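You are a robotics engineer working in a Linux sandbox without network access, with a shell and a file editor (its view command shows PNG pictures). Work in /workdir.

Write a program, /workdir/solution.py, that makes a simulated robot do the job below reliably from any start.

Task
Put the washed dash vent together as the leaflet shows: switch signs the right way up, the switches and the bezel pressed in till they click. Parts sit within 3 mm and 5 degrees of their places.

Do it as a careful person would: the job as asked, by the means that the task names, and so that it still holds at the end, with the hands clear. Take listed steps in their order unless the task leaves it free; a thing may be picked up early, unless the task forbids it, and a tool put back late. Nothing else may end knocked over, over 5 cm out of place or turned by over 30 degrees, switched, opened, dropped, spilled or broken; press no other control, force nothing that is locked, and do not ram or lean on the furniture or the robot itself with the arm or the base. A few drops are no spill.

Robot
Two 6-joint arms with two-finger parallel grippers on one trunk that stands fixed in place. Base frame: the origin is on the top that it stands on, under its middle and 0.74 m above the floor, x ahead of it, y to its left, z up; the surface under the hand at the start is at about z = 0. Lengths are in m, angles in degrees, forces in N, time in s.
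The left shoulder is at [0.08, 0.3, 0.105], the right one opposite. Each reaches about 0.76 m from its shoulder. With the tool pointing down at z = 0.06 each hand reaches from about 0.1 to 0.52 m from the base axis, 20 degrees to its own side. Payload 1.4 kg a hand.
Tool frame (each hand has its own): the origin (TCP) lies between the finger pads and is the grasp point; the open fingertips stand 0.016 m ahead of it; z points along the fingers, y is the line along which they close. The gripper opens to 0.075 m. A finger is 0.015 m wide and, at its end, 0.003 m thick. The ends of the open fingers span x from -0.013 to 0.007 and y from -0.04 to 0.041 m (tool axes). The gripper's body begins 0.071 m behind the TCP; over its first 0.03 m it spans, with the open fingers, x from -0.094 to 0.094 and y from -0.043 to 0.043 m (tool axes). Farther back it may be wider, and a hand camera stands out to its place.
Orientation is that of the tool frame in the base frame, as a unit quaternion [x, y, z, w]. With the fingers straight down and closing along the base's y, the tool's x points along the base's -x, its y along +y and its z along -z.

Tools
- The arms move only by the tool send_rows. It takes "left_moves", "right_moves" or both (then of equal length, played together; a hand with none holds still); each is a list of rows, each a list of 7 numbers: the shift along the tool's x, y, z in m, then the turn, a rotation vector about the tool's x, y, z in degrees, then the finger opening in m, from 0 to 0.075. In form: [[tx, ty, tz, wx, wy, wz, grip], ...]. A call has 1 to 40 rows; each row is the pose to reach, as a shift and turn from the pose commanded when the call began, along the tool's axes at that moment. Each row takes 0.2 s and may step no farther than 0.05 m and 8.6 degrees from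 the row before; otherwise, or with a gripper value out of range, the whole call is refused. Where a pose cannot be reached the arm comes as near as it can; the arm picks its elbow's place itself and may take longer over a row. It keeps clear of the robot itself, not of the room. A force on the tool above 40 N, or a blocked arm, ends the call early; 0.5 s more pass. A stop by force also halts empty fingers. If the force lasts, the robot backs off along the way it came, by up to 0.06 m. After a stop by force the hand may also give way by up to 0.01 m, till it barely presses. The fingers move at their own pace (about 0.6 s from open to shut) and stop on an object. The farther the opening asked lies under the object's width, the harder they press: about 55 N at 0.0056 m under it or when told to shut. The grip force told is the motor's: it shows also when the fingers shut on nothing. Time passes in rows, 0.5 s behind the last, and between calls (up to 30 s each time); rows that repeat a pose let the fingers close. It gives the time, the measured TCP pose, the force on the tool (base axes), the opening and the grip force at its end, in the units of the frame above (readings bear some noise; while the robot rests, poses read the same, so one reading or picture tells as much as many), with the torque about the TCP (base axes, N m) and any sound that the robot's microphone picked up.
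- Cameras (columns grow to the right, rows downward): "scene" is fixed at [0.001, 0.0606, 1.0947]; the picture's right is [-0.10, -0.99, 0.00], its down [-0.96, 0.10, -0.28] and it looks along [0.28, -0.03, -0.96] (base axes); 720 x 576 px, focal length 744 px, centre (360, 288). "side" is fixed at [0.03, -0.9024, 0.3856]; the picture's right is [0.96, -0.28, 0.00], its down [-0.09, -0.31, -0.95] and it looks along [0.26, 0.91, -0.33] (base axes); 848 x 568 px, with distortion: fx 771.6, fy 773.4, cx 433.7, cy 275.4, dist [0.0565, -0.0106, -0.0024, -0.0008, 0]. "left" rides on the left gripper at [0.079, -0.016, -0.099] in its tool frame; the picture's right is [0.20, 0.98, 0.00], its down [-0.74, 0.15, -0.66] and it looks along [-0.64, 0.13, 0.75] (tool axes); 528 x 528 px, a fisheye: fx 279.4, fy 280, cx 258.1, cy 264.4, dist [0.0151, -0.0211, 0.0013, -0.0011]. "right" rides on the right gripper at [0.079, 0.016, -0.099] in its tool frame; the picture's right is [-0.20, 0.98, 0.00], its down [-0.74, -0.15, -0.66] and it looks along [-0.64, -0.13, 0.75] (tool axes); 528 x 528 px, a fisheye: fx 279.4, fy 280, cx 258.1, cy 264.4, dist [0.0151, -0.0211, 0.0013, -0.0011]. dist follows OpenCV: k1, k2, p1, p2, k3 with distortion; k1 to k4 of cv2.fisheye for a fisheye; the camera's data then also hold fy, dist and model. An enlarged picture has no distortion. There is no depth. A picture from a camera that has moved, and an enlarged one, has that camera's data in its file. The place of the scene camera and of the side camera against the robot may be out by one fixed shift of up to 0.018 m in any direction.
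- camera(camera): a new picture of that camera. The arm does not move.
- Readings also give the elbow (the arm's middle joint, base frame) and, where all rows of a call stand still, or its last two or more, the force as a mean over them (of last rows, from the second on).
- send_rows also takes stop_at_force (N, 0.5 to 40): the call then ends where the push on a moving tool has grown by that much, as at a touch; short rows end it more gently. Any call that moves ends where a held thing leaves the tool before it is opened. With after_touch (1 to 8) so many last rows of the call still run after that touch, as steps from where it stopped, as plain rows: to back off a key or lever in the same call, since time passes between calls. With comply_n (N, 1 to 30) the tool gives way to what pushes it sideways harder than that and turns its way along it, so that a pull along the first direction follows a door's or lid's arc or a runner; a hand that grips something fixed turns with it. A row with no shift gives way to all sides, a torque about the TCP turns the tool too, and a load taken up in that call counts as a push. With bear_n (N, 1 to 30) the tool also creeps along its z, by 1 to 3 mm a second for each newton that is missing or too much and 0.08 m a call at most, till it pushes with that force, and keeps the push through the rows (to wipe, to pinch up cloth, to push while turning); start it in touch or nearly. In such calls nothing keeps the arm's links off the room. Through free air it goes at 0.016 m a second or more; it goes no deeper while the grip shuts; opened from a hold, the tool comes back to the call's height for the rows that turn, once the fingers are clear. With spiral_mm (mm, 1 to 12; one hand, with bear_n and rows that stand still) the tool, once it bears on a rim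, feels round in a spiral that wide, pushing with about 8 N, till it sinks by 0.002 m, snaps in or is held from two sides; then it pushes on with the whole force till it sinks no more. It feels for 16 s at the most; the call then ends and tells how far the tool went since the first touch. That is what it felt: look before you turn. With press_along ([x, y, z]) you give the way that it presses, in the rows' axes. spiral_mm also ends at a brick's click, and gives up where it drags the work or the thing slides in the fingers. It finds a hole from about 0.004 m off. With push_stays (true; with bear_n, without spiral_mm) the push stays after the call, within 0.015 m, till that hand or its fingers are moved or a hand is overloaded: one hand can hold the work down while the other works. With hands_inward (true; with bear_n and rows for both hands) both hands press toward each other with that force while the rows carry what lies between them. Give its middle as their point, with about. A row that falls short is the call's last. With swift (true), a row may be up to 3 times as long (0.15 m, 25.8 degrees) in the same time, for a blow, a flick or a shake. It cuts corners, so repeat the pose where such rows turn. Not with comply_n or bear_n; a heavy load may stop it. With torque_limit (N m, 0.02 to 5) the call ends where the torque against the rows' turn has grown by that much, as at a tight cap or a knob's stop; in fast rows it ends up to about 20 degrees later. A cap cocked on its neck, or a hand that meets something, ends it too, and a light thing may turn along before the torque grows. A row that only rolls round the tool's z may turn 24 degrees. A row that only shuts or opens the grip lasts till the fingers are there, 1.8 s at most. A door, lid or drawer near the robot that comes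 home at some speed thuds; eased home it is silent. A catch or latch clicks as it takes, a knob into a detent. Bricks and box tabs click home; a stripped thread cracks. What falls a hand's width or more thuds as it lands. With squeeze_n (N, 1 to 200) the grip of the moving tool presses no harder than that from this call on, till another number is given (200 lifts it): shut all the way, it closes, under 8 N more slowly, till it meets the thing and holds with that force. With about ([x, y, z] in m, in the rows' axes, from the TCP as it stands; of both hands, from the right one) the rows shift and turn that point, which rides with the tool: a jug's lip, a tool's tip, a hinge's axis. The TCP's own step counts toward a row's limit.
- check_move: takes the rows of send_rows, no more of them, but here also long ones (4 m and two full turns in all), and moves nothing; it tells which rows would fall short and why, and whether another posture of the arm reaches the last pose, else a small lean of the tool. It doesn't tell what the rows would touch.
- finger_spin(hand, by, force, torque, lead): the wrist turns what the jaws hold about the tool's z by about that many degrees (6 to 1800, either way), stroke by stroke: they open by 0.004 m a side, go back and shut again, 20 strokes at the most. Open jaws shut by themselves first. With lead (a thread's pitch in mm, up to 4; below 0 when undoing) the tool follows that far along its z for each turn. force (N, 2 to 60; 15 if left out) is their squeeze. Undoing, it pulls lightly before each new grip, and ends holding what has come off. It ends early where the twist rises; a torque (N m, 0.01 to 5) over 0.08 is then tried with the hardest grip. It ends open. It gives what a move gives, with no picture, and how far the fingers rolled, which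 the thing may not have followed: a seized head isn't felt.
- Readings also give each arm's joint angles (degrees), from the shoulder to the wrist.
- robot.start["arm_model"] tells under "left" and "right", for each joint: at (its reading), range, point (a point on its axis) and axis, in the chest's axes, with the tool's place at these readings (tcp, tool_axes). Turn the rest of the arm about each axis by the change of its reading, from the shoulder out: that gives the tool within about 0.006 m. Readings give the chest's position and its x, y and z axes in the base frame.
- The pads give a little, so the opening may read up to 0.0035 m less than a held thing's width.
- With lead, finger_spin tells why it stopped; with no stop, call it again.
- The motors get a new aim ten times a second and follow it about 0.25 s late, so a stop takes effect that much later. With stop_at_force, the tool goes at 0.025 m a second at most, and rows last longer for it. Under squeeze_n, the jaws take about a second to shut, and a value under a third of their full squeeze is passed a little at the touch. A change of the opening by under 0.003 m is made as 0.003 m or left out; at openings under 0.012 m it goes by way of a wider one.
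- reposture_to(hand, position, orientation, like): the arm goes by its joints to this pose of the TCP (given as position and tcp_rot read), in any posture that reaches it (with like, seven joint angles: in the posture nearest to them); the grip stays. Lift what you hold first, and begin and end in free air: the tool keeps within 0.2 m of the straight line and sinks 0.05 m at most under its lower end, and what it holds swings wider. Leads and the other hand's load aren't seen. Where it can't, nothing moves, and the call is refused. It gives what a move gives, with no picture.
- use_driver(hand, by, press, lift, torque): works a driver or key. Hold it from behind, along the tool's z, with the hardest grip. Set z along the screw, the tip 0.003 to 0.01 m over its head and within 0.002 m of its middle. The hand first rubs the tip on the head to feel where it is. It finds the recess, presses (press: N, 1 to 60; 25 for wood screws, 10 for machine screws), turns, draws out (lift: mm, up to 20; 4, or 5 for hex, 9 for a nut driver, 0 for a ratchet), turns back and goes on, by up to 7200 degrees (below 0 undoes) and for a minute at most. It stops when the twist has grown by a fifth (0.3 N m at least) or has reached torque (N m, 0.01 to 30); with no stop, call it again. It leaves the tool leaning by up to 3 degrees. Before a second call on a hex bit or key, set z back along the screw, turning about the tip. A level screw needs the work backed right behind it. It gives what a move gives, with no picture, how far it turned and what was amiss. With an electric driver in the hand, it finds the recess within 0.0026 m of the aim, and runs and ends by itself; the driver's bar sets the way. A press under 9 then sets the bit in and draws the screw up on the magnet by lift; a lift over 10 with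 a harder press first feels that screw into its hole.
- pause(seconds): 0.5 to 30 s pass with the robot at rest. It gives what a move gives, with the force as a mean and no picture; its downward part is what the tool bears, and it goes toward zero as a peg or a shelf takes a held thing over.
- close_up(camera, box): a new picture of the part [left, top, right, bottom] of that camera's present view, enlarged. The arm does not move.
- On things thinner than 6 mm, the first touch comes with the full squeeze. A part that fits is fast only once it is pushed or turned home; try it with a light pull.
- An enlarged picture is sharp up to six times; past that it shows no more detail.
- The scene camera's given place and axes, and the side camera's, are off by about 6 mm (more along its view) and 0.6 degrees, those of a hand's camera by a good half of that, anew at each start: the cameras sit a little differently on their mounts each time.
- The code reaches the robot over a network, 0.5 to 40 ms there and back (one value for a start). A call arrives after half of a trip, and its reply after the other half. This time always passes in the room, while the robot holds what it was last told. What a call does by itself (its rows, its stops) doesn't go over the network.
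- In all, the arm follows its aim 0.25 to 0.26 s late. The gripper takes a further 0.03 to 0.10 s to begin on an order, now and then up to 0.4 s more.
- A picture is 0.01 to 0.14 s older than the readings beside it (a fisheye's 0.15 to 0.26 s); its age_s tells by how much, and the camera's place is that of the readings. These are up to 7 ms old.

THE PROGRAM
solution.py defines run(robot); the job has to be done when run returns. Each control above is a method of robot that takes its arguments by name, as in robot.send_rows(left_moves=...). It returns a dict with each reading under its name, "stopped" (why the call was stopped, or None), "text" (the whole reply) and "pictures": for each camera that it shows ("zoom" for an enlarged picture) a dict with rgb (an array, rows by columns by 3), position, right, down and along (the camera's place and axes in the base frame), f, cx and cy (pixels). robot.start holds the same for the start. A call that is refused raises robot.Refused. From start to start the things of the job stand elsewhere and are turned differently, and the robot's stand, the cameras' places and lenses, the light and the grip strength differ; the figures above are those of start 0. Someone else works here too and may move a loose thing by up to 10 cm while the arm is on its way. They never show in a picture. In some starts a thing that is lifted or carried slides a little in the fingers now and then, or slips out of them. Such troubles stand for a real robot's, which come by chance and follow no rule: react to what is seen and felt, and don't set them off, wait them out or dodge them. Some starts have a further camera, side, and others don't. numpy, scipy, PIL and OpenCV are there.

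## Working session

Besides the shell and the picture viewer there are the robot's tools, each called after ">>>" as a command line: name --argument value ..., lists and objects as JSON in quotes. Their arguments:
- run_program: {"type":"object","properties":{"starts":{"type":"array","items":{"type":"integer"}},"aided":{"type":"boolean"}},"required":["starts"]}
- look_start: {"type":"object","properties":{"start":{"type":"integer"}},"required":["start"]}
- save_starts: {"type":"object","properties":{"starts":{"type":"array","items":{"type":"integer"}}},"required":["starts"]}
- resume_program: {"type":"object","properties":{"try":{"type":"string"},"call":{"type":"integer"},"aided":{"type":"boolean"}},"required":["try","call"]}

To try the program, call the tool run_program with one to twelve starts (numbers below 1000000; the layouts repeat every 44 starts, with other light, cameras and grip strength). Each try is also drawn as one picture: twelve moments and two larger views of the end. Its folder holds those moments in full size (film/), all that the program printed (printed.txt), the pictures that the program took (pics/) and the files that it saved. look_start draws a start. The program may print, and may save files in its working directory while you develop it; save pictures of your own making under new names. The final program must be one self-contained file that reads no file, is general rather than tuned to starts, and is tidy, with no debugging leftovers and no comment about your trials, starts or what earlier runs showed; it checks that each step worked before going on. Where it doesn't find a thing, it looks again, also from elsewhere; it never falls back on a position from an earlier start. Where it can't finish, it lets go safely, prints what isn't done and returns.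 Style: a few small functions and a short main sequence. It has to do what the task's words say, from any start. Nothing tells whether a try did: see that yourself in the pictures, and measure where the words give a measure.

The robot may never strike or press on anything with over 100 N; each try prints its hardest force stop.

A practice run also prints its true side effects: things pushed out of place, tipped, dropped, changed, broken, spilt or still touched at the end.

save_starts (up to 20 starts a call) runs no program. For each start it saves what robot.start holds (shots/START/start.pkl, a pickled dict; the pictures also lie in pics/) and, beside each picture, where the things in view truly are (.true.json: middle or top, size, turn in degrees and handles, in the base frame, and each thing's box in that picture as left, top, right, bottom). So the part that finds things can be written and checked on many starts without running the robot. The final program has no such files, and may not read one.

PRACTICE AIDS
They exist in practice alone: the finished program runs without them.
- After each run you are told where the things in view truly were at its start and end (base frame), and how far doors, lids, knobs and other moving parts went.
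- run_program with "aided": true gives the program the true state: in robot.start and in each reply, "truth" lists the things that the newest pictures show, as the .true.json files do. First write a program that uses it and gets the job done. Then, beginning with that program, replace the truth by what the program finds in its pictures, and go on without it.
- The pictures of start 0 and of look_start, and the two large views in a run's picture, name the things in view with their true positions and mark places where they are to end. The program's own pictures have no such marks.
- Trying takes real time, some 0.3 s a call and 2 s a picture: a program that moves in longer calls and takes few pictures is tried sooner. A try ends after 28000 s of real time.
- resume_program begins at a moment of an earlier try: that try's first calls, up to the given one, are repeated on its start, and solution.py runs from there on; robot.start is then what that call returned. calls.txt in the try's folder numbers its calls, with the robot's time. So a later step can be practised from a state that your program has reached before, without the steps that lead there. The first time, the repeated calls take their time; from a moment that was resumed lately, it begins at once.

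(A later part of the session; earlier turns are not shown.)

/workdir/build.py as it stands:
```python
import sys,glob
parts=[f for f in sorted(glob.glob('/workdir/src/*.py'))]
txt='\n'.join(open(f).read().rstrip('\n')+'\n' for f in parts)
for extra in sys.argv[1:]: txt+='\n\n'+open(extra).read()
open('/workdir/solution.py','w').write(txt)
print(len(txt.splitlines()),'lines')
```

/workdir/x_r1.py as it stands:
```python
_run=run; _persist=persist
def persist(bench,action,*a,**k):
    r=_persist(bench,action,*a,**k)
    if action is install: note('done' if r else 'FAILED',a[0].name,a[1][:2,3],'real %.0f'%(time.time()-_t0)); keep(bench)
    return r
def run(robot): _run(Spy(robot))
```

>>> run_program --starts '[30,31,32,33,44,45,46,47,48,49,50,51]'

```text
start 30: the program ran to its end; ended at 1156 s after 3885 calls; force stops 0; side effects: none; picture: runs/042_start30/film.png
truly, at the start (base frame, m): short vane middle [0.24, -0.245, 0.016], turned -90.0 degrees; short vane middle [0.272, -0.245, 0.016], turned -90.0 degrees; short vane middle [0.304, -0.245, 0.016], turned -90.0 degrees; short vane middle [0.336, -0.245, 0.016], turned -90.0 degrees; long vane middle [0.25, 0.305, 0.017], turned -90.0 degrees; long vane middle [0.282, 0.305, 0.017], turned -90.0 degrees; long vane middle [0.346, 0.305, 0.017], turned -90.0 degrees; long vane middle [0.41, 0.305, 0.017], turned -90.0 degrees; slider vane middle [0.207, 0.214, 0.007], turned 12.0 degrees; slider vane middle [0.206, 0.419, 0.004], turned -17.0 degrees; vent thumbwheel middle [0.19, -0.355, 0.015], turned -102.0 degrees; vent thumbwheel middle [0.139, -0.153, 0.015], turned 80.0 degrees; hazard switch middle [0.536, -0.207, 0.014], turned -117.0 degrees; demister switch middle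 [0.585, -0.192, 0.014], turned -118.0 degrees; lock switch middle [0.392, -0.132, 0.014], turned 77.0 degrees; vent bezel middle [0.411, 0.068, 0.009], turned -91.0 degrees
truly, at the end (base frame, m): short vane middle [0.269, 0.078, 0.031], turned -180.0 degrees; short vane middle [0.27, -0.018, 0.031], turned 180.0 degrees; short vane middle [0.269, 0.116, 0.031], turned -180.0 degrees; short vane middle [0.27, -0.056, 0.031], turned -180.0 degrees; long vane middle [0.293, -0.037, 0.06], turned -90.0 degrees; long vane middle [0.293, 0.096, 0.06], turned -90.0 degrees; long vane middle [0.247, 0.096, 0.06], turned 90.0 degrees; long vane middle [0.247, -0.037, 0.06], turned 90.0 degrees; slider vane middle [0.27, -0.037, 0.063], turned 90.0 degrees; slider vane middle [0.27, 0.097, 0.063], turned 90.0 degrees; vent thumbwheel middle [0.27, -0.101, 0.062], turned -90.0 degrees; vent thumbwheel middle [0.27, 0.161, 0.062], turned 90.0 degrees; hazard switch middle [0.297, 0.03, 0.066], turned -90.0 degrees; demister switch middle [0.27, 0.03, 0.066], turned -90.0 degrees; lock switch middle [0.243, 0.03, 0.066], turned -90.0 degrees; vent bezel middle [0.27, 0.03, 0.066], turned -90.0 degrees
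setback: the left hand doesn't get to the long vane
the vent is put together

start 31: the program ran to its end; ended at 1028 s after 2217 calls; force stops 0; side effects: vent hazard is still touched; picture: runs/042_start31/film.png
truly, at the start (base frame, m): short vane middle [0.24, -0.445, 0.016], turned -90.0 degrees; short vane middle [0.272, -0.445, 0.016], turned -90.0 degrees; short vane middle [0.304, -0.445, 0.016], turned -90.0 degrees; short vane middle [0.336, -0.445, 0.016], turned -90.0 degrees; long vane middle [0.25, 0.105, 0.017], turned -90.0 degrees; long vane middle [0.282, 0.105, 0.017], turned -90.0 degrees; long vane middle [0.346, 0.105, 0.017], turned -90.0 degrees; long vane middle [0.41, 0.105, 0.017], turned -90.0 degrees; slider vane middle [0.377, 0.223, 0.004], turned 25.0 degrees; slider vane middle [0.154, 0.055, 0.004], turned -156.0 degrees; vent thumbwheel middle [0.349, -0.593, 0.015], turned 113.0 degrees; vent thumbwheel middle [0.096, -0.519, 0.015], turned -118.0 degrees; hazard switch middle [0.585, -0.344, 0.014], turned 112.0 degrees; demister switch middle [0.64, -0.381, 0.014], turned -85.0 degrees; lock switch middle [0.531, -0.382, 0.014], turned 52.0 degrees; vent bezel middle [0.414, -0.188, 0.009], turned -88.0 degrees
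truly, at the end (base frame, m): short vane middle [0.27, -0.084, 0.031], turned 0.0 degrees; short vane middle [0.269, -0.122, 0.031], turned 0.0 degrees; short vane middle [0.27, -0.256, 0.031], turned 0.0 degrees; short vane middle [0.27, -0.218, 0.031], turned 0.0 degrees; long vane middle [0.293, -0.237, 0.06], turned -90.0 degrees; long vane middle [0.247, -0.237, 0.06], turned -90.0 degrees; long vane middle [0.247, -0.103, 0.06], turned -90.0 degrees; long vane middle [0.293, -0.102, 0.06], turned -90.0 degrees; slider vane middle [0.27, -0.103, 0.063], turned 90.0 degrees; slider vane middle [0.27, -0.238, 0.063], turned 90.0 degrees; vent thumbwheel middle [0.27, -0.039, 0.062], turned -90.0 degrees; vent thumbwheel middle [0.27, -0.301, 0.062], turned -91.0 degrees; hazard switch middle [-0.168, -0.5, 0.168], turned -51.0 degrees; demister switch middle [0.64, -0.381, 0.014], turned -85.0 degrees; lock switch middle [0.531, -0.382, 0.014], turned 52.0 degrees; vent bezel middle [0.414, -0.188, 0.009], turned -88.0 degrees
setback: the right hand missed the hazard switch
setback: no grip gets the hazard switch to its place
setback: no grip gets the hazard switch to its place
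setback: the right hand has no room at the hazard switch
setback: no grip gets the hazard switch to its place
setback: no grip gets the hazard switch to its place
setback: no grip gets the hazard switch to its place
setback: the right hand has no room at the hazard switch
setback: no grip gets the hazard switch to its place
setback: no grip gets the hazard switch to its place
setback: no grip gets the hazard switch to its place
setback: the right hand has no room at the hazard switch
setback: no grip gets the hazard switch to its place
setback: no grip gets the hazard switch to its place
setback: no grip gets the hazard switch to its place
setback: the right hand has no room at the hazard switch
setback: the right hand has no room at the hazard switch
setback: the right hand has no room at the hazard switch
setback: the right hand has no room at the hazard switch
setback: the right hand has no room at the hazard switch
not done: bezel, hazard switch, demister switch, lock switch

start 32: the program ran to its end; ended at 1419 s after 3599 calls; force stops 0; side effects: none; picture: runs/042_start32/film.png
truly, at the start (base frame, m): short vane middle [0.24, -0.145, 0.016], turned -90.0 degrees; short vane middle [0.272, -0.145, 0.016], turned -90.0 degrees; short vane middle [0.304, -0.145, 0.016], turned -90.0 degrees; short vane middle [0.336, -0.145, 0.016], turned -90.0 degrees; long vane middle [0.25, 0.405, 0.017], turned -90.0 degrees; long vane middle [0.282, 0.405, 0.017], turned -90.0 degrees; long vane middle [0.346, 0.405, 0.017], turned -90.0 degrees; long vane middle [0.41, 0.405, 0.017], turned -90.0 degrees; slider vane middle [0.092, 0.459, 0.004], turned -96.0 degrees; slider vane middle [0.478, 0.47, 0.004], turned -140.0 degrees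; vent thumbwheel middle [0.186, 0.215, 0.015], turned 111.0 degrees; vent thumbwheel middle [0.534, -0.21, 0.015], turned 5.0 degrees; hazard switch middle [0.619, -0.19, 0.014], turned -75.0 degrees; demister switch middle [0.382, -0.309, 0.014], turned 103.0 degrees; lock switch middle [0.522, -0.12, 0.014], turned 135.0 degrees; vent bezel middle [0.43, 0.133, 0.009], turned -88.0 degrees
truly, at the end (base frame, m): short vane middle [0.271, 0.044, 0.031], turned -180.0 degrees; short vane middle [0.269, 0.178, 0.031], turned 0.0 degrees; short vane middle [0.271, 0.082, 0.031], turned -180.0 degrees; short vane middle [0.271, 0.216, 0.031], turned 0.0 degrees; long vane middle [0.293, 0.197, 0.06], turned 90.0 degrees; long vane middle [0.247, 0.064, 0.06], turned 90.0 degrees; long vane middle [0.293, 0.063, 0.06], turned 90.0 degrees; long vane middle [0.247, 0.198, 0.06], turned 90.0 degrees; slider vane middle [0.27, 0.063, 0.063], turned 90.0 degrees; slider vane middle [0.27, 0.197, 0.063], turned 90.0 degrees; vent thumbwheel middle [0.27, -0.001, 0.062], turned 90.0 degrees; vent thumbwheel middle [0.27, 0.261, 0.062], turned 91.0 degrees; hazard switch middle [0.297, 0.13, 0.066], turned -90.0 degrees; demister switch middle [0.27, 0.13, 0.066], turned -90.0 degrees; lock switch middle [0.243, 0.13, 0.066], turned -90.0 degrees; vent bezel middle [0.27, 0.13, 0.066], turned -90.0 degrees
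setback: the thumbwheel is not where it was
the vent is put together

start 33: the program ran to its end; ended at 1244 s after 3848 calls; force stops 0; side effects: none; picture: runs/042_start33/film.png
truly, at the start (base frame, m): short vane middle [0.24, -0.245, 0.016], turned -90.0 degrees; short vane middle [0.272, -0.245, 0.016], turned -90.0 degrees; short vane middle [0.304, -0.245, 0.016], turned -90.0 degrees; short vane middle [0.336, -0.245, 0.016], turned -90.0 degrees; long vane middle [0.25, 0.305, 0.017], turned -90.0 degrees; long vane middle [0.282, 0.305, 0.017], turned -90.0 degrees; long vane middle [0.346, 0.305, 0.017], turned -90.0 degrees; long vane middle [0.41, 0.305, 0.017], turned -90.0 degrees; slider vane middle [0.184, 0.026, 0.004], turned 69.0 degrees; slider vane middle [0.515, 0.299, 0.004], turned -143.0 degrees; vent thumbwheel middle [0.339, -0.386, 0.015], turned -26.0 degrees; vent thumbwheel middle [0.131, -0.214, 0.015], turned 40.0 degrees; hazard switch middle [0.435, -0.245, 0.016], turned -90.0 degrees; demister switch middle [0.582, -0.264, 0.014], turned 168.0 degrees; lock switch middle [0.511, -0.087, 0.014], turned 26.0 degrees; vent bezel middle [0.416, 0.05, 0.009], turned -88.0 degrees
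truly, at the end (base frame, m): short vane middle [0.271, 0.078, 0.031], turned 180.0 degrees; short vane middle [0.269, -0.056, 0.031], turned 180.0 degrees; short vane middle [0.27, 0.116, 0.031], turned 180.0 degrees; short vane middle [0.27, -0.018, 0.031], turned -180.0 degrees; long vane middle [0.293, 0.096, 0.06], turned 90.0 degrees; long vane middle [0.247, -0.038, 0.06], turned 90.0 degrees; long vane middle [0.247, 0.096, 0.06], turned -90.0 degrees; long vane middle [0.293, -0.038, 0.06], turned -90.0 degrees; slider vane middle [0.27, -0.036, 0.063], turned 90.0 degrees; slider vane middle [0.27, 0.096, 0.063], turned 90.0 degrees; vent thumbwheel middle [0.27, -0.101, 0.062], turned 90.0 degrees; vent thumbwheel middle [0.27, 0.16, 0.062], turned -90.0 degrees; hazard switch middle [0.297, 0.03, 0.066], turned -90.0 degrees; demister switch middle [0.27, 0.03, 0.066], turned -90.0 degrees; lock switch middle [0.243, 0.03, 0.066], turned -90.0 degrees; vent bezel middle [0.27, 0.03, 0.066], turned -90.0 degrees
setback: no grip gets the slider vane to its place
the vent is put together

start 44: the program ran to its end; ended at 1280 s after 4078 calls; force stops 0; side effects: none; picture: runs/042_start44/film.png
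truly, at the start (base frame, m): short vane middle [0.24, -0.245, 0.016], turned -90.0 degrees; short vane middle [0.272, -0.245, 0.016], turned -90.0 degrees; short vane middle [0.304, -0.245, 0.016], turned -90.0 degrees; short vane middle [0.336, -0.245, 0.016], turned -90.0 degrees; long vane middle [0.25, 0.305, 0.017], turned -90.0 degrees; long vane middle [0.282, 0.305, 0.017], turned -90.0 degrees; long vane middle [0.346, 0.305, 0.017], turned -90.0 degrees; long vane middle [0.41, 0.305, 0.017], turned -90.0 degrees; slider vane middle [0.045, 0.116, 0.004], turned 163.0 degrees; slider vane middle [0.512, 0.361, 0.004], turned -80.0 degrees; vent thumbwheel middle [0.184, -0.027, 0.015], turned -65.0 degrees; vent thumbwheel middle [0.125, -0.254, 0.015], turned -21.0 degrees; hazard switch middle [0.491, -0.252, 0.014], turned 159.0 degrees; demister switch middle [0.302, -0.417, 0.014], turned 41.0 degrees; lock switch middle [0.431, -0.153, 0.014], turned -171.0 degrees; vent bezel middle [0.412, 0.044, 0.009], turned -89.0 degrees
truly, at the end (base frame, m): short vane middle [0.27, -0.056, 0.031], turned -180.0 degrees; short vane middle [0.27, 0.078, 0.031], turned 180.0 degrees; short vane middle [0.27, 0.116, 0.031], turned -180.0 degrees; short vane middle [0.27, -0.018, 0.031], turned 0.0 degrees; long vane middle [0.247, 0.096, 0.06], turned 90.0 degrees; long vane middle [0.293, 0.096, 0.06], turned 90.0 degrees; long vane middle [0.293, -0.037, 0.06], turned 90.0 degrees; long vane middle [0.247, -0.038, 0.06], turned -90.0 degrees; slider vane middle [0.27, -0.037, 0.063], turned 90.0 degrees; slider vane middle [0.27, 0.098, 0.063], turned 90.0 degrees; vent thumbwheel middle [0.27, 0.161, 0.062], turned -89.0 degrees; vent thumbwheel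 middle [0.27, -0.101, 0.062], turned 90.0 degrees; hazard switch middle [0.297, 0.03, 0.066], turned -90.0 degrees; demister switch middle [0.27, 0.03, 0.066], turned -90.0 degrees; lock switch middle [0.243, 0.03, 0.066], turned -90.0 degrees; vent bezel middle [0.27, 0.03, 0.066], turned -90.0 degrees
setback: the right hand doesn't get to the thumbwheel
setback: the right arm fell short (None)
setback: the right arm fell short (None)
setback: the right arm fell short (None)
the vent is put together

start 45: the program ran to its end; ended at 1240 s after 3466 calls; force stops 0; side effects: none; picture: runs/042_start45/film.png
truly, at the start (base frame, m): short vane middle [0.24, -0.245, 0.016], turned -90.0 degrees; short vane middle [0.272, -0.245, 0.016], turned -90.0 degrees; short vane middle [0.304, -0.245, 0.016], turned -90.0 degrees; short vane middle [0.336, -0.245, 0.016], turned -90.0 degrees; long vane middle [0.25, 0.305, 0.017], turned -90.0 degrees; long vane middle [0.282, 0.305, 0.017], turned -90.0 degrees; long vane middle [0.346, 0.305, 0.017], turned -90.0 degrees; long vane middle [0.41, 0.305, 0.017], turned -90.0 degrees; slider vane middle [0.484, 0.371, 0.004], turned -5.0 degrees; slider vane middle [0.494, 0.3, 0.004], turned 34.0 degrees; vent thumbwheel middle [0.553, -0.334, 0.015], turned -55.0 degrees; vent thumbwheel middle [0.424, -0.417, 0.015], turned 134.0 degrees; hazard switch middle [0.53, -0.247, 0.014], turned 131.0 degrees; demister switch middle [0.422, -0.345, 0.014], turned -143.0 degrees; lock switch middle [0.52, -0.138, 0.014], turned -95.0 degrees; vent bezel middle [0.446, 0.055, 0.009], turned -83.0 degrees
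truly, at the end (base frame, m): short vane middle [0.27, 0.078, 0.031], turned 180.0 degrees; short vane middle [0.27, 0.116, 0.031], turned 180.0 degrees; short vane middle [0.27, -0.056, 0.031], turned -180.0 degrees; short vane middle [0.27, -0.018, 0.031], turned 180.0 degrees; long vane middle [0.293, 0.096, 0.06], turned -90.0 degrees; long vane middle [0.293, -0.038, 0.06], turned -90.0 degrees; long vane middle [0.247, -0.038, 0.06], turned 90.0 degrees; long vane middle [0.247, 0.097, 0.06], turned -90.0 degrees; slider vane middle [0.27, 0.098, 0.063], turned 90.0 degrees; slider vane middle [0.27, -0.037, 0.063], turned 90.0 degrees; vent thumbwheel middle [0.27, -0.101, 0.062], turned -90.0 degrees; vent thumbwheel middle [0.27, 0.161, 0.062], turned -90.0 degrees; hazard switch middle [0.297, 0.03, 0.066], turned -90.0 degrees; demister switch middle [0.27, 0.03, 0.066], turned -90.0 degrees; lock switch middle [0.243, 0.03, 0.066], turned -90.0 degrees; vent bezel middle [0.27, 0.03, 0.066], turned -90.0 degrees
the vent is put together

start 46: the program ran to its end; ended at 1208 s after 3338 calls; force stops 0; side effects: none; picture: runs/042_start46/film.png
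truly, at the start (base frame, m): short vane middle [0.19, -0.395, 0.016], turned -90.0 degrees; short vane middle [0.222, -0.395, 0.016], turned -90.0 degrees; short vane middle [0.254, -0.395, 0.016], turned -90.0 degrees; short vane middle [0.286, -0.395, 0.016], turned -90.0 degrees; long vane middle [0.2, 0.155, 0.017], turned -90.0 degrees; long vane middle [0.232, 0.155, 0.017], turned -90.0 degrees; long vane middle [0.296, 0.155, 0.017], turned -90.0 degrees; long vane middle [0.36, 0.155, 0.017], turned -90.0 degrees; slider vane middle [0.447, 0.211, 0.004], turned -20.0 degrees; slider vane middle [0.416, 0.101, 0.004], turned 49.0 degrees; vent thumbwheel middle [0.441, -0.308, 0.015], turned -135.0 degrees; vent thumbwheel middle [0.483, -0.192, 0.015], turned -2.0 degrees; hazard switch middle [0.385, -0.395, 0.016], turned -90.0 degrees; demister switch middle [0.549, -0.448, 0.014], turned -73.0 degrees; lock switch middle [0.547, -0.358, 0.014], turned 25.0 degrees; vent bezel middle [0.37, -0.12, 0.009], turned -90.0 degrees
truly, at the end (base frame, m): short vane middle [0.219, -0.034, 0.031], turned 0.0 degrees; short vane middle [0.219, -0.168, 0.031], turned 0.0 degrees; short vane middle [0.22, -0.072, 0.031], turned 0.0 degrees; short vane middle [0.22, -0.206, 0.031], turned 0.0 degrees; long vane middle [0.243, -0.053, 0.06], turned -90.0 degrees; long vane middle [0.197, -0.186, 0.06], turned -90.0 degrees; long vane middle [0.197, -0.052, 0.06], turned -90.0 degrees; long vane middle [0.243, -0.186, 0.06], turned -90.0 degrees; slider vane middle [0.22, -0.187, 0.063], turned 90.0 degrees; slider vane middle [0.22, -0.052, 0.063], turned 90.0 degrees; vent thumbwheel middle [0.22, 0.011, 0.062], turned -90.0 degrees; vent thumbwheel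 middle [0.22, -0.251, 0.062], turned 89.0 degrees; hazard switch middle [0.247, -0.12, 0.066], turned -90.0 degrees; demister switch middle [0.22, -0.12, 0.066], turned -90.0 degrees; lock switch middle [0.193, -0.12, 0.066], turned -90.0 degrees; vent bezel middle [0.22, -0.12, 0.066], turned -90.0 degrees
setback: the thumbwheel is not where it was
setback: the demister switch is not where it was
the vent is put together

start 47: the program ran to its end; ended at 1247 s after 2719 calls; force stops 0; side effects: none; picture: runs/042_start47/film.png
truly, at the start (base frame, m): short vane middle [0.24, -0.395, 0.016], turned -90.0 degrees; short vane middle [0.272, -0.395, 0.016], turned -90.0 degrees; short vane middle [0.304, -0.395, 0.016], turned -90.0 degrees; short vane middle [0.336, -0.395, 0.016], turned -90.0 degrees; long vane middle [0.25, 0.155, 0.017], turned -90.0 degrees; long vane middle [0.282, 0.155, 0.017], turned -90.0 degrees; long vane middle [0.346, 0.155, 0.017], turned -90.0 degrees; long vane middle [0.41, 0.155, 0.017], turned -90.0 degrees; slider vane middle [0.117, -0.011, 0.004], turned -40.0 degrees; slider vane middle [0.509, 0.214, 0.004], turned -24.0 degrees; vent thumbwheel middle [0.507, -0.433, 0.015], turned 148.0 degrees; vent thumbwheel middle [0.137, -0.412, 0.015], turned -15.0 degrees; hazard switch middle [0.435, -0.395, 0.016], turned -90.0 degrees; demister switch middle [0.499, -0.523, 0.014], turned 144.0 degrees; lock switch middle [0.4, -0.302, 0.014], turned 159.0 degrees; vent bezel middle [0.415, -0.096, 0.009], turned -95.0 degrees
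truly, at the end (base frame, m): short vane middle [0.27, -0.206, 0.031], turned 0.0 degrees; short vane middle [0.27, -0.072, 0.031], turned 0.0 degrees; short vane middle [0.269, -0.168, 0.031], turned 0.0 degrees; short vane middle [0.27, -0.034, 0.031], turned 0.0 degrees; long vane middle [0.293, -0.052, 0.06], turned -90.0 degrees; long vane middle [0.247, -0.052, 0.06], turned -90.0 degrees; long vane middle [0.293, -0.186, 0.06], turned -90.0 degrees; long vane middle [0.247, -0.186, 0.06], turned -90.0 degrees; slider vane middle [0.27, -0.187, 0.063], turned 90.0 degrees; slider vane middle [0.27, -0.052, 0.063], turned 90.0 degrees; vent thumbwheel middle [0.27, -0.251, 0.062], turned -91.0 degrees; vent thumbwheel middle [0.27, 0.011, 0.062], turned 90.0 degrees; hazard switch middle [0.297, -0.12, 0.066], turned -90.0 degrees; demister switch middle [0.27, -0.12, 0.066], turned -90.0 degrees; lock switch middle [0.243, -0.12, 0.066], turned -90.0 degrees; vent bezel middle [0.27, -0.12, 0.066], turned -90.0 degrees
setback: the slider vane is not where it was
the vent is put together

start 48: the program ran to its end; ended at 1461 s after 3564 calls; force stops 0; side effects: none; picture: runs/042_start48/film.png
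truly, at the start (base frame, m): short vane middle [0.24, -0.245, 0.016], turned -90.0 degrees; short vane middle [0.272, -0.245, 0.016], turned -90.0 degrees; short vane middle [0.304, -0.245, 0.016], turned -90.0 degrees; short vane middle [0.336, -0.245, 0.016], turned -90.0 degrees; long vane middle [0.25, 0.305, 0.017], turned -90.0 degrees; long vane middle [0.282, 0.305, 0.017], turned -90.0 degrees; long vane middle [0.346, 0.305, 0.017], turned -90.0 degrees; long vane middle [0.41, 0.305, 0.017], turned -90.0 degrees; slider vane middle [0.339, 0.446, 0.004], turned -140.0 degrees; slider vane middle [0.067, 0.131, 0.004], turned -96.0 degrees; vent thumbwheel middle [0.502, -0.224, 0.015], turned 176.0 degrees; vent thumbwheel middle [0.122, -0.196, 0.015], turned -155.0 degrees; hazard switch middle [0.601, -0.209, 0.014], turned -20.0 degrees; demister switch middle [0.435, -0.297, 0.016], turned -90.0 degrees; lock switch middle [0.511, -0.127, 0.014], turned -178.0 degrees; vent bezel middle [0.424, 0.054, 0.009], turned -88.0 degrees
truly, at the end (base frame, m): short vane middle [0.27, 0.078, 0.031], turned -180.0 degrees; short vane middle [0.27, -0.056, 0.031], turned 180.0 degrees; short vane middle [0.27, -0.018, 0.031], turned 180.0 degrees; short vane middle [0.27, 0.116, 0.031], turned -180.0 degrees; long vane middle [0.293, -0.038, 0.06], turned -90.0 degrees; long vane middle [0.293, 0.096, 0.06], turned -90.0 degrees; long vane middle [0.247, -0.038, 0.06], turned 90.0 degrees; long vane middle [0.247, 0.096, 0.06], turned 90.0 degrees; slider vane middle [0.27, 0.096, 0.063], turned 90.0 degrees; slider vane middle [0.27, -0.037, 0.063], turned 90.0 degrees; vent thumbwheel middle [0.27, -0.102, 0.062], turned -90.0 degrees; vent thumbwheel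 middle [0.27, 0.161, 0.062], turned -90.0 degrees; hazard switch middle [0.297, 0.03, 0.066], turned -90.0 degrees; demister switch middle [0.27, 0.03, 0.066], turned -90.0 degrees; lock switch middle [0.243, 0.03, 0.066], turned -90.0 degrees; vent bezel middle [0.27, 0.03, 0.066], turned -90.0 degrees
setback: the thumbwheel doesn't go in
setback: the hazard switch is not where it was
setback: the hazard switch is not where it was
the vent is put together

start 49: the program ran to its end; ended at 1192 s after 3350 calls; force stops 0; side effects: none; picture: runs/042_start49/film.png
truly, at the start (base frame, m): short vane middle [0.24, -0.245, 0.016], turned -90.0 degrees; short vane middle [0.272, -0.245, 0.016], turned -90.0 degrees; short vane middle [0.304, -0.245, 0.016], turned -90.0 degrees; short vane middle [0.336, -0.245, 0.016], turned -90.0 degrees; long vane middle [0.25, 0.305, 0.017], turned -90.0 degrees; long vane middle [0.282, 0.305, 0.017], turned -90.0 degrees; long vane middle [0.346, 0.305, 0.017], turned -90.0 degrees; long vane middle [0.41, 0.305, 0.017], turned -90.0 degrees; slider vane middle [0.138, 0.202, 0.004], turned -110.0 degrees; slider vane middle [0.214, 0.396, 0.004], turned 174.0 degrees; vent thumbwheel middle [0.598, -0.304, 0.015], turned 5.0 degrees; vent thumbwheel middle [0.337, -0.362, 0.015], turned 63.0 degrees; hazard switch middle [0.547, -0.22, 0.014], turned -17.0 degrees; demister switch middle [0.513, -0.289, 0.014], turned -115.0 degrees; lock switch middle [0.484, -0.179, 0.014], turned -126.0 degrees; vent bezel middle [0.421, 0.018, 0.009], turned -97.0 degrees
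truly, at the end (base frame, m): short vane middle [0.27, -0.056, 0.031], turned 180.0 degrees; short vane middle [0.27, -0.018, 0.031], turned -180.0 degrees; short vane middle [0.27, 0.078, 0.031], turned 180.0 degrees; short vane middle [0.269, 0.116, 0.031], turned -180.0 degrees; long vane middle [0.247, -0.038, 0.06], turned -90.0 degrees; long vane middle [0.247, 0.097, 0.06], turned -90.0 degrees; long vane middle [0.293, -0.036, 0.06], turned 90.0 degrees; long vane middle [0.293, 0.098, 0.06], turned -90.0 degrees; slider vane middle [0.27, 0.097, 0.063], turned 90.0 degrees; slider vane middle [0.27, -0.037, 0.063], turned 90.0 degrees; vent thumbwheel middle [0.27, 0.161, 0.062], turned -90.0 degrees; vent thumbwheel middle [0.27, -0.101, 0.062], turned 90.0 degrees; hazard switch middle [0.297, 0.03, 0.066], turned -90.0 degrees; demister switch middle [0.27, 0.03, 0.066], turned -90.0 degrees; lock switch middle [0.243, 0.03, 0.066], turned -90.0 degrees; vent bezel middle [0.27, 0.03, 0.066], turned -90.0 degrees
setback: the left hand has no room at the slider vane
setback: the thumbwheel is not where it was
the vent is put together

start 50: the program ran to its end; ended at 1152 s after 3798 calls; force stops 0; side effects: none; picture: runs/042_start50/film.png
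truly, at the start (base frame, m): short vane middle [0.24, -0.445, 0.016], turned -90.0 degrees; short vane middle [0.272, -0.445, 0.016], turned -90.0 degrees; short vane middle [0.304, -0.445, 0.016], turned -90.0 degrees; short vane middle [0.336, -0.445, 0.016], turned -90.0 degrees; long vane middle [0.25, 0.105, 0.017], turned -90.0 degrees; long vane middle [0.282, 0.105, 0.017], turned -90.0 degrees; long vane middle [0.346, 0.105, 0.017], turned -90.0 degrees; long vane middle [0.41, 0.105, 0.017], turned -90.0 degrees; slider vane middle [0.314, 0.105, 0.02], turned -90.0 degrees; slider vane middle [0.147, 0.024, 0.004], turned 116.0 degrees; vent thumbwheel middle [0.212, -0.556, 0.015], turned 164.0 degrees; vent thumbwheel middle [0.097, -0.461, 0.015], turned 128.0 degrees; hazard switch middle [0.554, -0.4, 0.014], turned 22.0 degrees; demister switch middle [0.517, -0.524, 0.014], turned 111.0 degrees; lock switch middle [0.55, -0.339, 0.014], turned -14.0 degrees; vent bezel middle [0.388, -0.138, 0.009], turned 85.0 degrees
truly, at the end (base frame, m): short vane middle [0.27, -0.084, 0.031], turned 0.0 degrees; short vane middle [0.269, -0.122, 0.031], turned 0.0 degrees; short vane middle [0.27, -0.256, 0.031], turned 0.0 degrees; short vane middle [0.27, -0.218, 0.031], turned 0.0 degrees; long vane middle [0.293, -0.103, 0.06], turned -90.0 degrees; long vane middle [0.247, -0.238, 0.06], turned -90.0 degrees; long vane middle [0.293, -0.237, 0.06], turned -90.0 degrees; long vane middle [0.247, -0.103, 0.06], turned -90.0 degrees; slider vane middle [0.27, -0.103, 0.063], turned -90.0 degrees; slider vane middle [0.27, -0.238, 0.063], turned 90.0 degrees; vent thumbwheel middle [0.27, -0.301, 0.062], turned -91.0 degrees; vent thumbwheel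 middle [0.27, -0.04, 0.062], turned -90.0 degrees; hazard switch middle [0.297, -0.17, 0.066], turned -90.0 degrees; demister switch middle [0.27, -0.17, 0.066], turned -90.0 degrees; lock switch middle [0.243, -0.17, 0.066], turned -90.0 degrees; vent bezel middle [0.27, -0.17, 0.066], turned 90.0 degrees
setback: the left arm fell short (stopped in row 28 (left hand): the arm was blocked; the commanded pose is now the measured one)
setback: the left arm fell short (stopped in row 30 (left hand): the arm was blocked; the commanded pose is now the measured one)
setback: the left arm fell short (stopped in row 29 (left hand): the arm was blocked; the commanded pose is now the measured one)
the vent is put together

start 51: the program ran to its end; ended at 1250 s after 3871 calls; force stops 0; side effects: none; picture: runs/042_start51/film.png
truly, at the start (base frame, m): short vane middle [0.24, -0.245, 0.016], turned -90.0 degrees; short vane middle [0.272, -0.245, 0.016], turned -90.0 degrees; short vane middle [0.304, -0.245, 0.016], turned -90.0 degrees; short vane middle [0.336, -0.245, 0.016], turned -90.0 degrees; long vane middle [0.25, 0.305, 0.017], turned -90.0 degrees; long vane middle [0.282, 0.305, 0.017], turned -90.0 degrees; long vane middle [0.346, 0.305, 0.017], turned -90.0 degrees; long vane middle [0.41, 0.305, 0.017], turned -90.0 degrees; slider vane middle [0.484, 0.267, 0.004], turned -101.0 degrees; slider vane middle [0.084, 0.168, 0.004], turned 156.0 degrees; vent thumbwheel middle [0.208, -0.21, 0.015], turned -15.0 degrees; vent thumbwheel middle [0.175, -0.117, 0.015], turned 154.0 degrees; hazard switch middle [0.555, -0.274, 0.014], turned 19.0 degrees; demister switch middle [0.631, -0.243, 0.014], turned 142.0 degrees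; lock switch middle [0.478, -0.236, 0.014], turned -119.0 degrees; vent bezel middle [0.434, 0.012, 0.009], turned -94.0 degrees
truly, at the end (base frame, m): short vane middle [0.27, -0.056, 0.031], turned -180.0 degrees; short vane middle [0.27, 0.078, 0.031], turned -180.0 degrees; short vane middle [0.27, -0.018, 0.031], turned 180.0 degrees; short vane middle [0.27, 0.116, 0.031], turned 180.0 degrees; long vane middle [0.293, -0.037, 0.06], turned 90.0 degrees; long vane middle [0.247, -0.037, 0.06], turned -90.0 degrees; long vane middle [0.247, 0.097, 0.06], turned -90.0 degrees; long vane middle [0.293, 0.096, 0.06], turned 90.0 degrees; slider vane middle [0.27, 0.097, 0.063], turned 90.0 degrees; slider vane middle [0.27, -0.037, 0.063], turned 90.0 degrees; vent thumbwheel middle [0.27, 0.16, 0.062], turned -90.0 degrees; vent thumbwheel middle [0.27, -0.101, 0.062], turned 90.0 degrees; hazard switch middle [0.297, 0.03, 0.066], turned -90.0 degrees; demister switch middle [0.27, 0.03, 0.066], turned -90.0 degrees; lock switch middle [0.243, 0.03, 0.066], turned -90.0 degrees; vent bezel middle [0.27, 0.03, 0.066], turned -90.0 degrees
the vent is put together
```

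View /workdir/runs/042_start31/film.png

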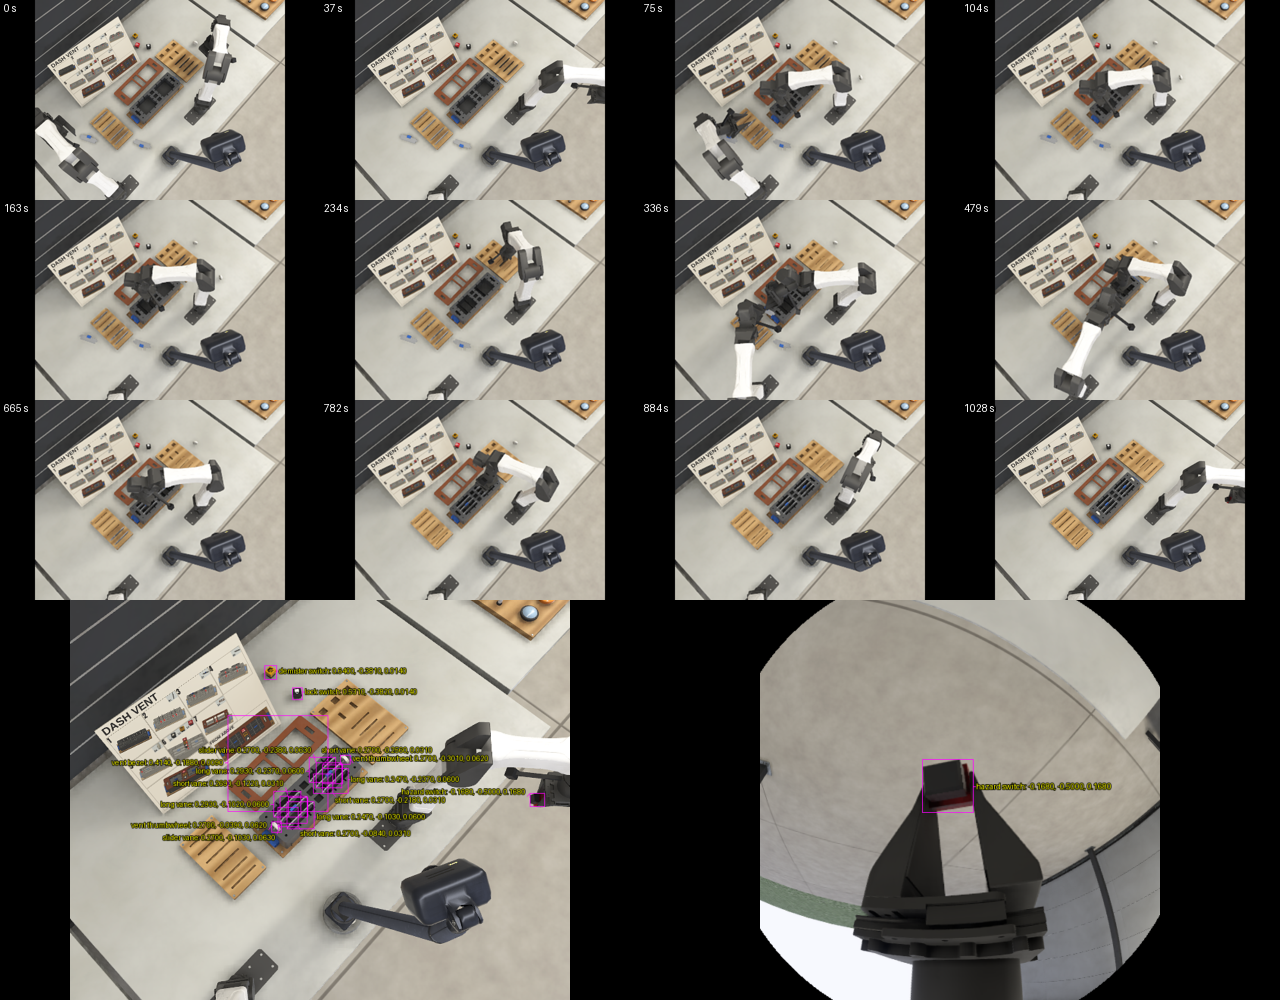

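```bash
cd /workdir; ls runs/042_start31; ls runs/042_start31/pics | tail -30; tail -60 runs/042_start31/calls.txt | cut -c1-170
```

```text
calls.txt
film
film.png
pics
printed.txt
solution.py
954_zoom.json
954_zoom.png
956_left.json
956_left.png
958_right.json
958_right.png
959_zoom.json
959_zoom.png
960_zoom.json
960_zoom.png
966_zoom.json
966_zoom.png
967_zoom.json
967_zoom.png
969_zoom.json
969_zoom.png
970_zoom.json
970_zoom.png
976_zoom.json
976_zoom.png
977_zoom.json
977_zoom.png
979_zoom.json
979_zoom.png
980_zoom.json
980_zoom.png
991_right.json
991_right.png
992_zoom.json
992_zoom.png
2158 935.6 s send_rows
2159 936.5 s send_rows
2160 937.4 s send_rows
2161 938.1 s send_rows
2162 938.9 s send_rows
2163 940.4 s send_rows
2164 941.3 s send_rows
2165 944.6 s send_rows
2166 944.6 s camera
2167 944.7 s close_up
2168 951.5 s send_rows
2169 951.5 s camera
2170 951.5 s close_up
2171 954.3 s send_rows
2172 955.2 s send_rows
2173 955.2 s close_up
2174 957.2 s send_rows
2175 958.1 s send_rows
2176 959.4 s send_rows
2177 961.3 s send_rows
2178 961.3 s close_up
2179 964.6 s send_rows
2180 965.3 s send_rows
2181 969.0 s send_rows
2182 969.7 s send_rows
2183 970.7 s send_rows
2184 971.4 s send_rows
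2185 975.0 s send_rows
2186 975.7 s send_rows
2187 979.3 s send_rows
2188 980.0 s send_rows
2189 983.8 s send_rows
2190 984.6 s send_rows
2191 985.6 s send_rows
2192 986.3 s send_rows
2193 989.8 s send_rows
2194 990.5 s send_rows
2195 994.3 s send_rows
2196 995.1 s send_rows
2197 998.3 s send_rows
2198 999.1 s send_rows
2199 1000.0 s send_rows
2200 1000.7 s send_rows
2201 1003.9 s send_rows
2202 1004.6 s send_rows
2203 1008.0 s send_rows
2204 1008.7 s send_rows
2205 1011.9 s send_rows
2206 1012.6 s send_rows
2207 1013.5 s send_rows
2208 1014.3 s send_rows
2209 1015.2 s send_rows
2210 1016.0 s send_rows
2211 1017.0 s send_rows
2212 1017.8 s send_rows
2213 1018.8 s send_rows
2214 1019.5 s send_rows
2215 1020.5 s send_rows
2216 1021.2 s send_rows
2217 1028.3 s send_rows
```

```bash
cd /workdir; cat mont.py; ls runs/042_start31/pics/*.png | sed 's/.*\///' | sort -n | tail -32 | tr '\n' ' '; cat mkres.py x_res.py
```

```text
import sys, cv2, numpy as np
def mont(files, out, cols, scale=1.0, labels=None):
    ims=[cv2.imread(f) if isinstance(f,str) else f for f in files]
    ims=[cv2.resize(i,None,fx=scale,fy=scale,interpolation=cv2.INTER_AREA if scale<1 else cv2.INTER_CUBIC) for i in ims]
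    h=max(i.shape[0] for i in ims); w=max(i.shape[1] for i in ims)
    rows=(len(ims)+cols-1)//cols
    M=np.zeros((rows*h,cols*w,3),np.uint8)
    for k,i in enumerate(ims):
        r,c=divmod(k,cols)
        M[r*h:r*h+i.shape[0],c*w:c*w+i.shape[1]]=i
        lab=labels[k] if labels else (files[k][-24:] if isinstance(files[k],str) else str(k))
        cv2.putText(M,lab,(c*w+3,r*h+14),cv2.FONT_HERSHEY_SIMPLEX,0.45,(0,255,255),1)
    cv2.imwrite(out,M)
if __name__=='__main__':
    mont(sys.argv[4:],sys.argv[1],int(sys.argv[2]),float(sys.argv[3]))
1939_zoom.png 1941_left.png 1942_left.png 1943_zoom.png 1944_zoom.png 1945_zoom.png 1946_zoom.png 1947_zoom.png 1950_right.png 1951_zoom.png 2166_right.png 2167_zoom.png 2171_zoom.png 2178_zoom.png 2180_right.png 2181_zoom.png 2185_zoom.png 2187_zoom.png 2189_zoom.png 2194_right.png 2195_zoom.png 2197_right.png 2198_zoom.png 2200_right.png 2201_zoom.png 2206_zoom.png 2217_right.png 2218_zoom.png 2220_right.png 2221_zoom.png 2224_zoom.png 2229_zoom.png # mkres.py RUN STATE first [last]: a build that goes on from a saved state with JOB[first:last]
import sys,subprocess
run,state,first=sys.argv[1:4]; last=sys.argv[4] if len(sys.argv)>4 else ''
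open('x_res.py','w').write('''
def run(robot):
    bench=restore(Spy(robot),'/workdir/runs/%s/state_%s.pkl'); bench.watcher=None
    for step in JOB[%s:%s]:
        if not persist(bench,install,*step,tries=4): break
    for arm in bench.arms: persist(bench,Bench.park,arm)
'''%(run,state,first,last))
subprocess.run('python3 build.py x_dev.py x_r1.py x_res.py',shell=True)
STATES={0:('038_start0',3354,11,12),26:('038_start26',1979,5,6),19:('038_start19',1798,5,6)}
def run(robot):
    t=[t for t in robot.start.get('truth',[])]; c=robot.start['clock']; n=0 if c>900 else 26 if c<500 else 19
    run_,state,first,last=STATES[n]
    bench=restore(Spy(robot),'/workdir/runs/%s/state_%s.pkl'%(run_,state)); bench.watcher=None; bench.dropped=n==19
    if n==19:
        for p in bench.loose(SLIDER): bench.forget(p)
    for step in JOB[first:last]:
        if not persist(bench,install,*step,tries=8): break
    for arm in bench.arms: persist(bench,Bench.park,arm)
```

```bash
cd /workdir; P=runs/042_start31/pics; python3 mont.py v/a.png 5 0.5 $(for f in 1947_zoom 1950_right 1951_zoom 2166_right 2167_zoom 2171_zoom 2178_zoom 2180_right 2181_zoom 2185_zoom 2187_zoom 2189_zoom 2194_right 2195_zoom 2198_zoom 2201_zoom 2206_zoom 2218_zoom 2224_zoom 2229_zoom; do echo $P/$f.png; done); sed -n 2095,2160p runs/042_start31/calls.txt | awk '{printf "%s:%s:%s ", $1,$2,$4}'
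```

```text
2095:880.7:check_move 2096:880.7:check_move 2097:880.7:check_move 2098:880.7:check_move 2099:880.7:check_move 2100:880.8:check_move 2101:880.8:check_move 2102:880.8:check_move 2103:880.8:check_move 2104:880.8:check_move 2105:880.8:check_move 2106:881.1:check_move 2107:881.1:check_move 2108:881.1:check_move 2109:881.1:check_move 2110:881.1:check_move 2111:881.1:check_move 2112:881.2:check_move 2113:881.2:check_move 2114:881.2:check_move 2115:884.0:send_rows 2116:884.0:camera 2117:884.2:close_up 2118:885.9:send_rows 2119:886.8:send_rows 2120:887.7:send_rows 2121:887.7:close_up 2122:889.5:send_rows 2123:890.4:send_rows 2124:891.3:send_rows 2125:892.2:send_rows 2126:893.7:send_rows 2127:894.8:send_rows 2128:894.9:close_up 2129:898.0:send_rows 2130:898.0:camera 2131:898.3:close_up 2132:899.7:send_rows 2133:900.6:send_rows 2134:903.7:send_rows 2135:903.8:close_up 2136:905.7:send_rows 2137:905.8:close_up 2138:907.7:send_rows 2139:907.7:close_up 2140:908.9:send_rows 2141:910.2:send_rows 2142:911.2:send_rows 2143:914.2:send_rows 2144:914.2:camera 2145:914.4:close_up 2146:917.9:send_rows 2147:917.9:camera 2148:918.0:close_up 2149:928.2:send_rows 2150:928.2:camera 2151:928.4:close_up 2152:930.3:send_rows 2153:931.2:send_rows 2154:932.2:send_rows 2155:932.2:close_up 2156:933.8:send_rows 2157:934.7:send_rows 2158:935.6:send_rows 2159:936.5:send_rows 2160:937.4:send_rows 
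```

View /workdir/v/a.png

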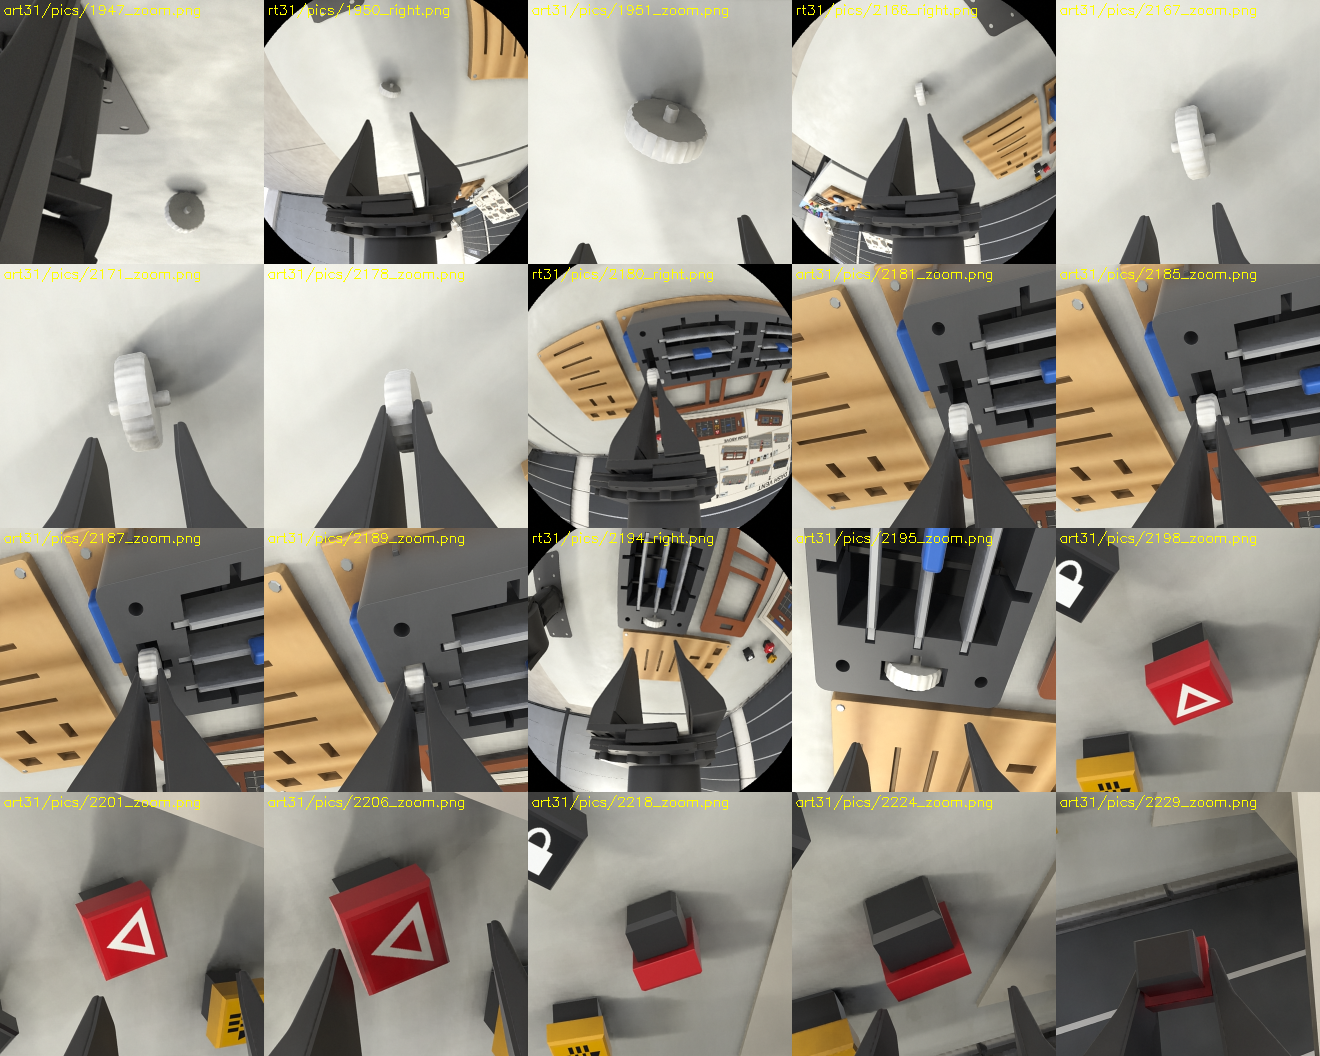

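```bash
cd /workdir; cp solution.py bak/final_042.py; python3 build.py x_dev.py x_r1.py; cat sm.py; cat lg.sh
```

```text
2003 lines
# sm.py RUN... : summary
import sys,glob,re,pickle,numpy as np
for pat in sys.argv[1:]:
  for d in sorted(glob.glob('runs/%s*'%pat),key=lambda s:(s[:8],int(s.split('start')[1]))):
    L=open(d+'/log.txt').read().splitlines(); steps=[]; last=0; aims=0
    for l in L:
        if ' aim off' in l: aims+=1
        m=re.match(r'\s*([\d.]+) (done|FAILED) (\w+)',l)
        if m: t=float(m[1]); steps.append('%s%s%d/%d'%(m[3][:2],'!' if m[2]=='FAILED' else '',t-last,aims)); last=t; aims=0
    real=[l for l in L if ' real ' in l]
    print(d[5:],' '.join(steps),real and real[-1].split()[-1],'nowatch',sum('watcher None' in l for l in L),'straighten',sum('straighten [' in l for l in L),'astray',sum(' astray ' in l for l in L))
    for l in L:
        if 'SETBACK' in l: print('     ',re.sub(r'\s+',' ',l.split('SETBACK')[0]),re.sub(r"Setback\(|; the commanded.*?\)'\)|\(|\)|'|, \d+",'',l.split('SETBACK')[1])[:170])
#!/bin/bash
# lg.sh run_dir from to  : compact log
grep -v examine $1/log.txt | sed -e ':a;N;$!ba;s/\n *\[\(s[0-9]*\)_[a-z]*\]/ \1/g' | sed 's/  */ /g; s/\[ /[/g; s/\. / /g; s/ \]/]/g' | cut -c1-${W:-170} | awk -v a=${2:-0} -v b=${3:-99999} '{t=$1+0; if ($1 ~ /^[0-9.]+$/) last=t; if (last>=a && last<=b) print}'
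```

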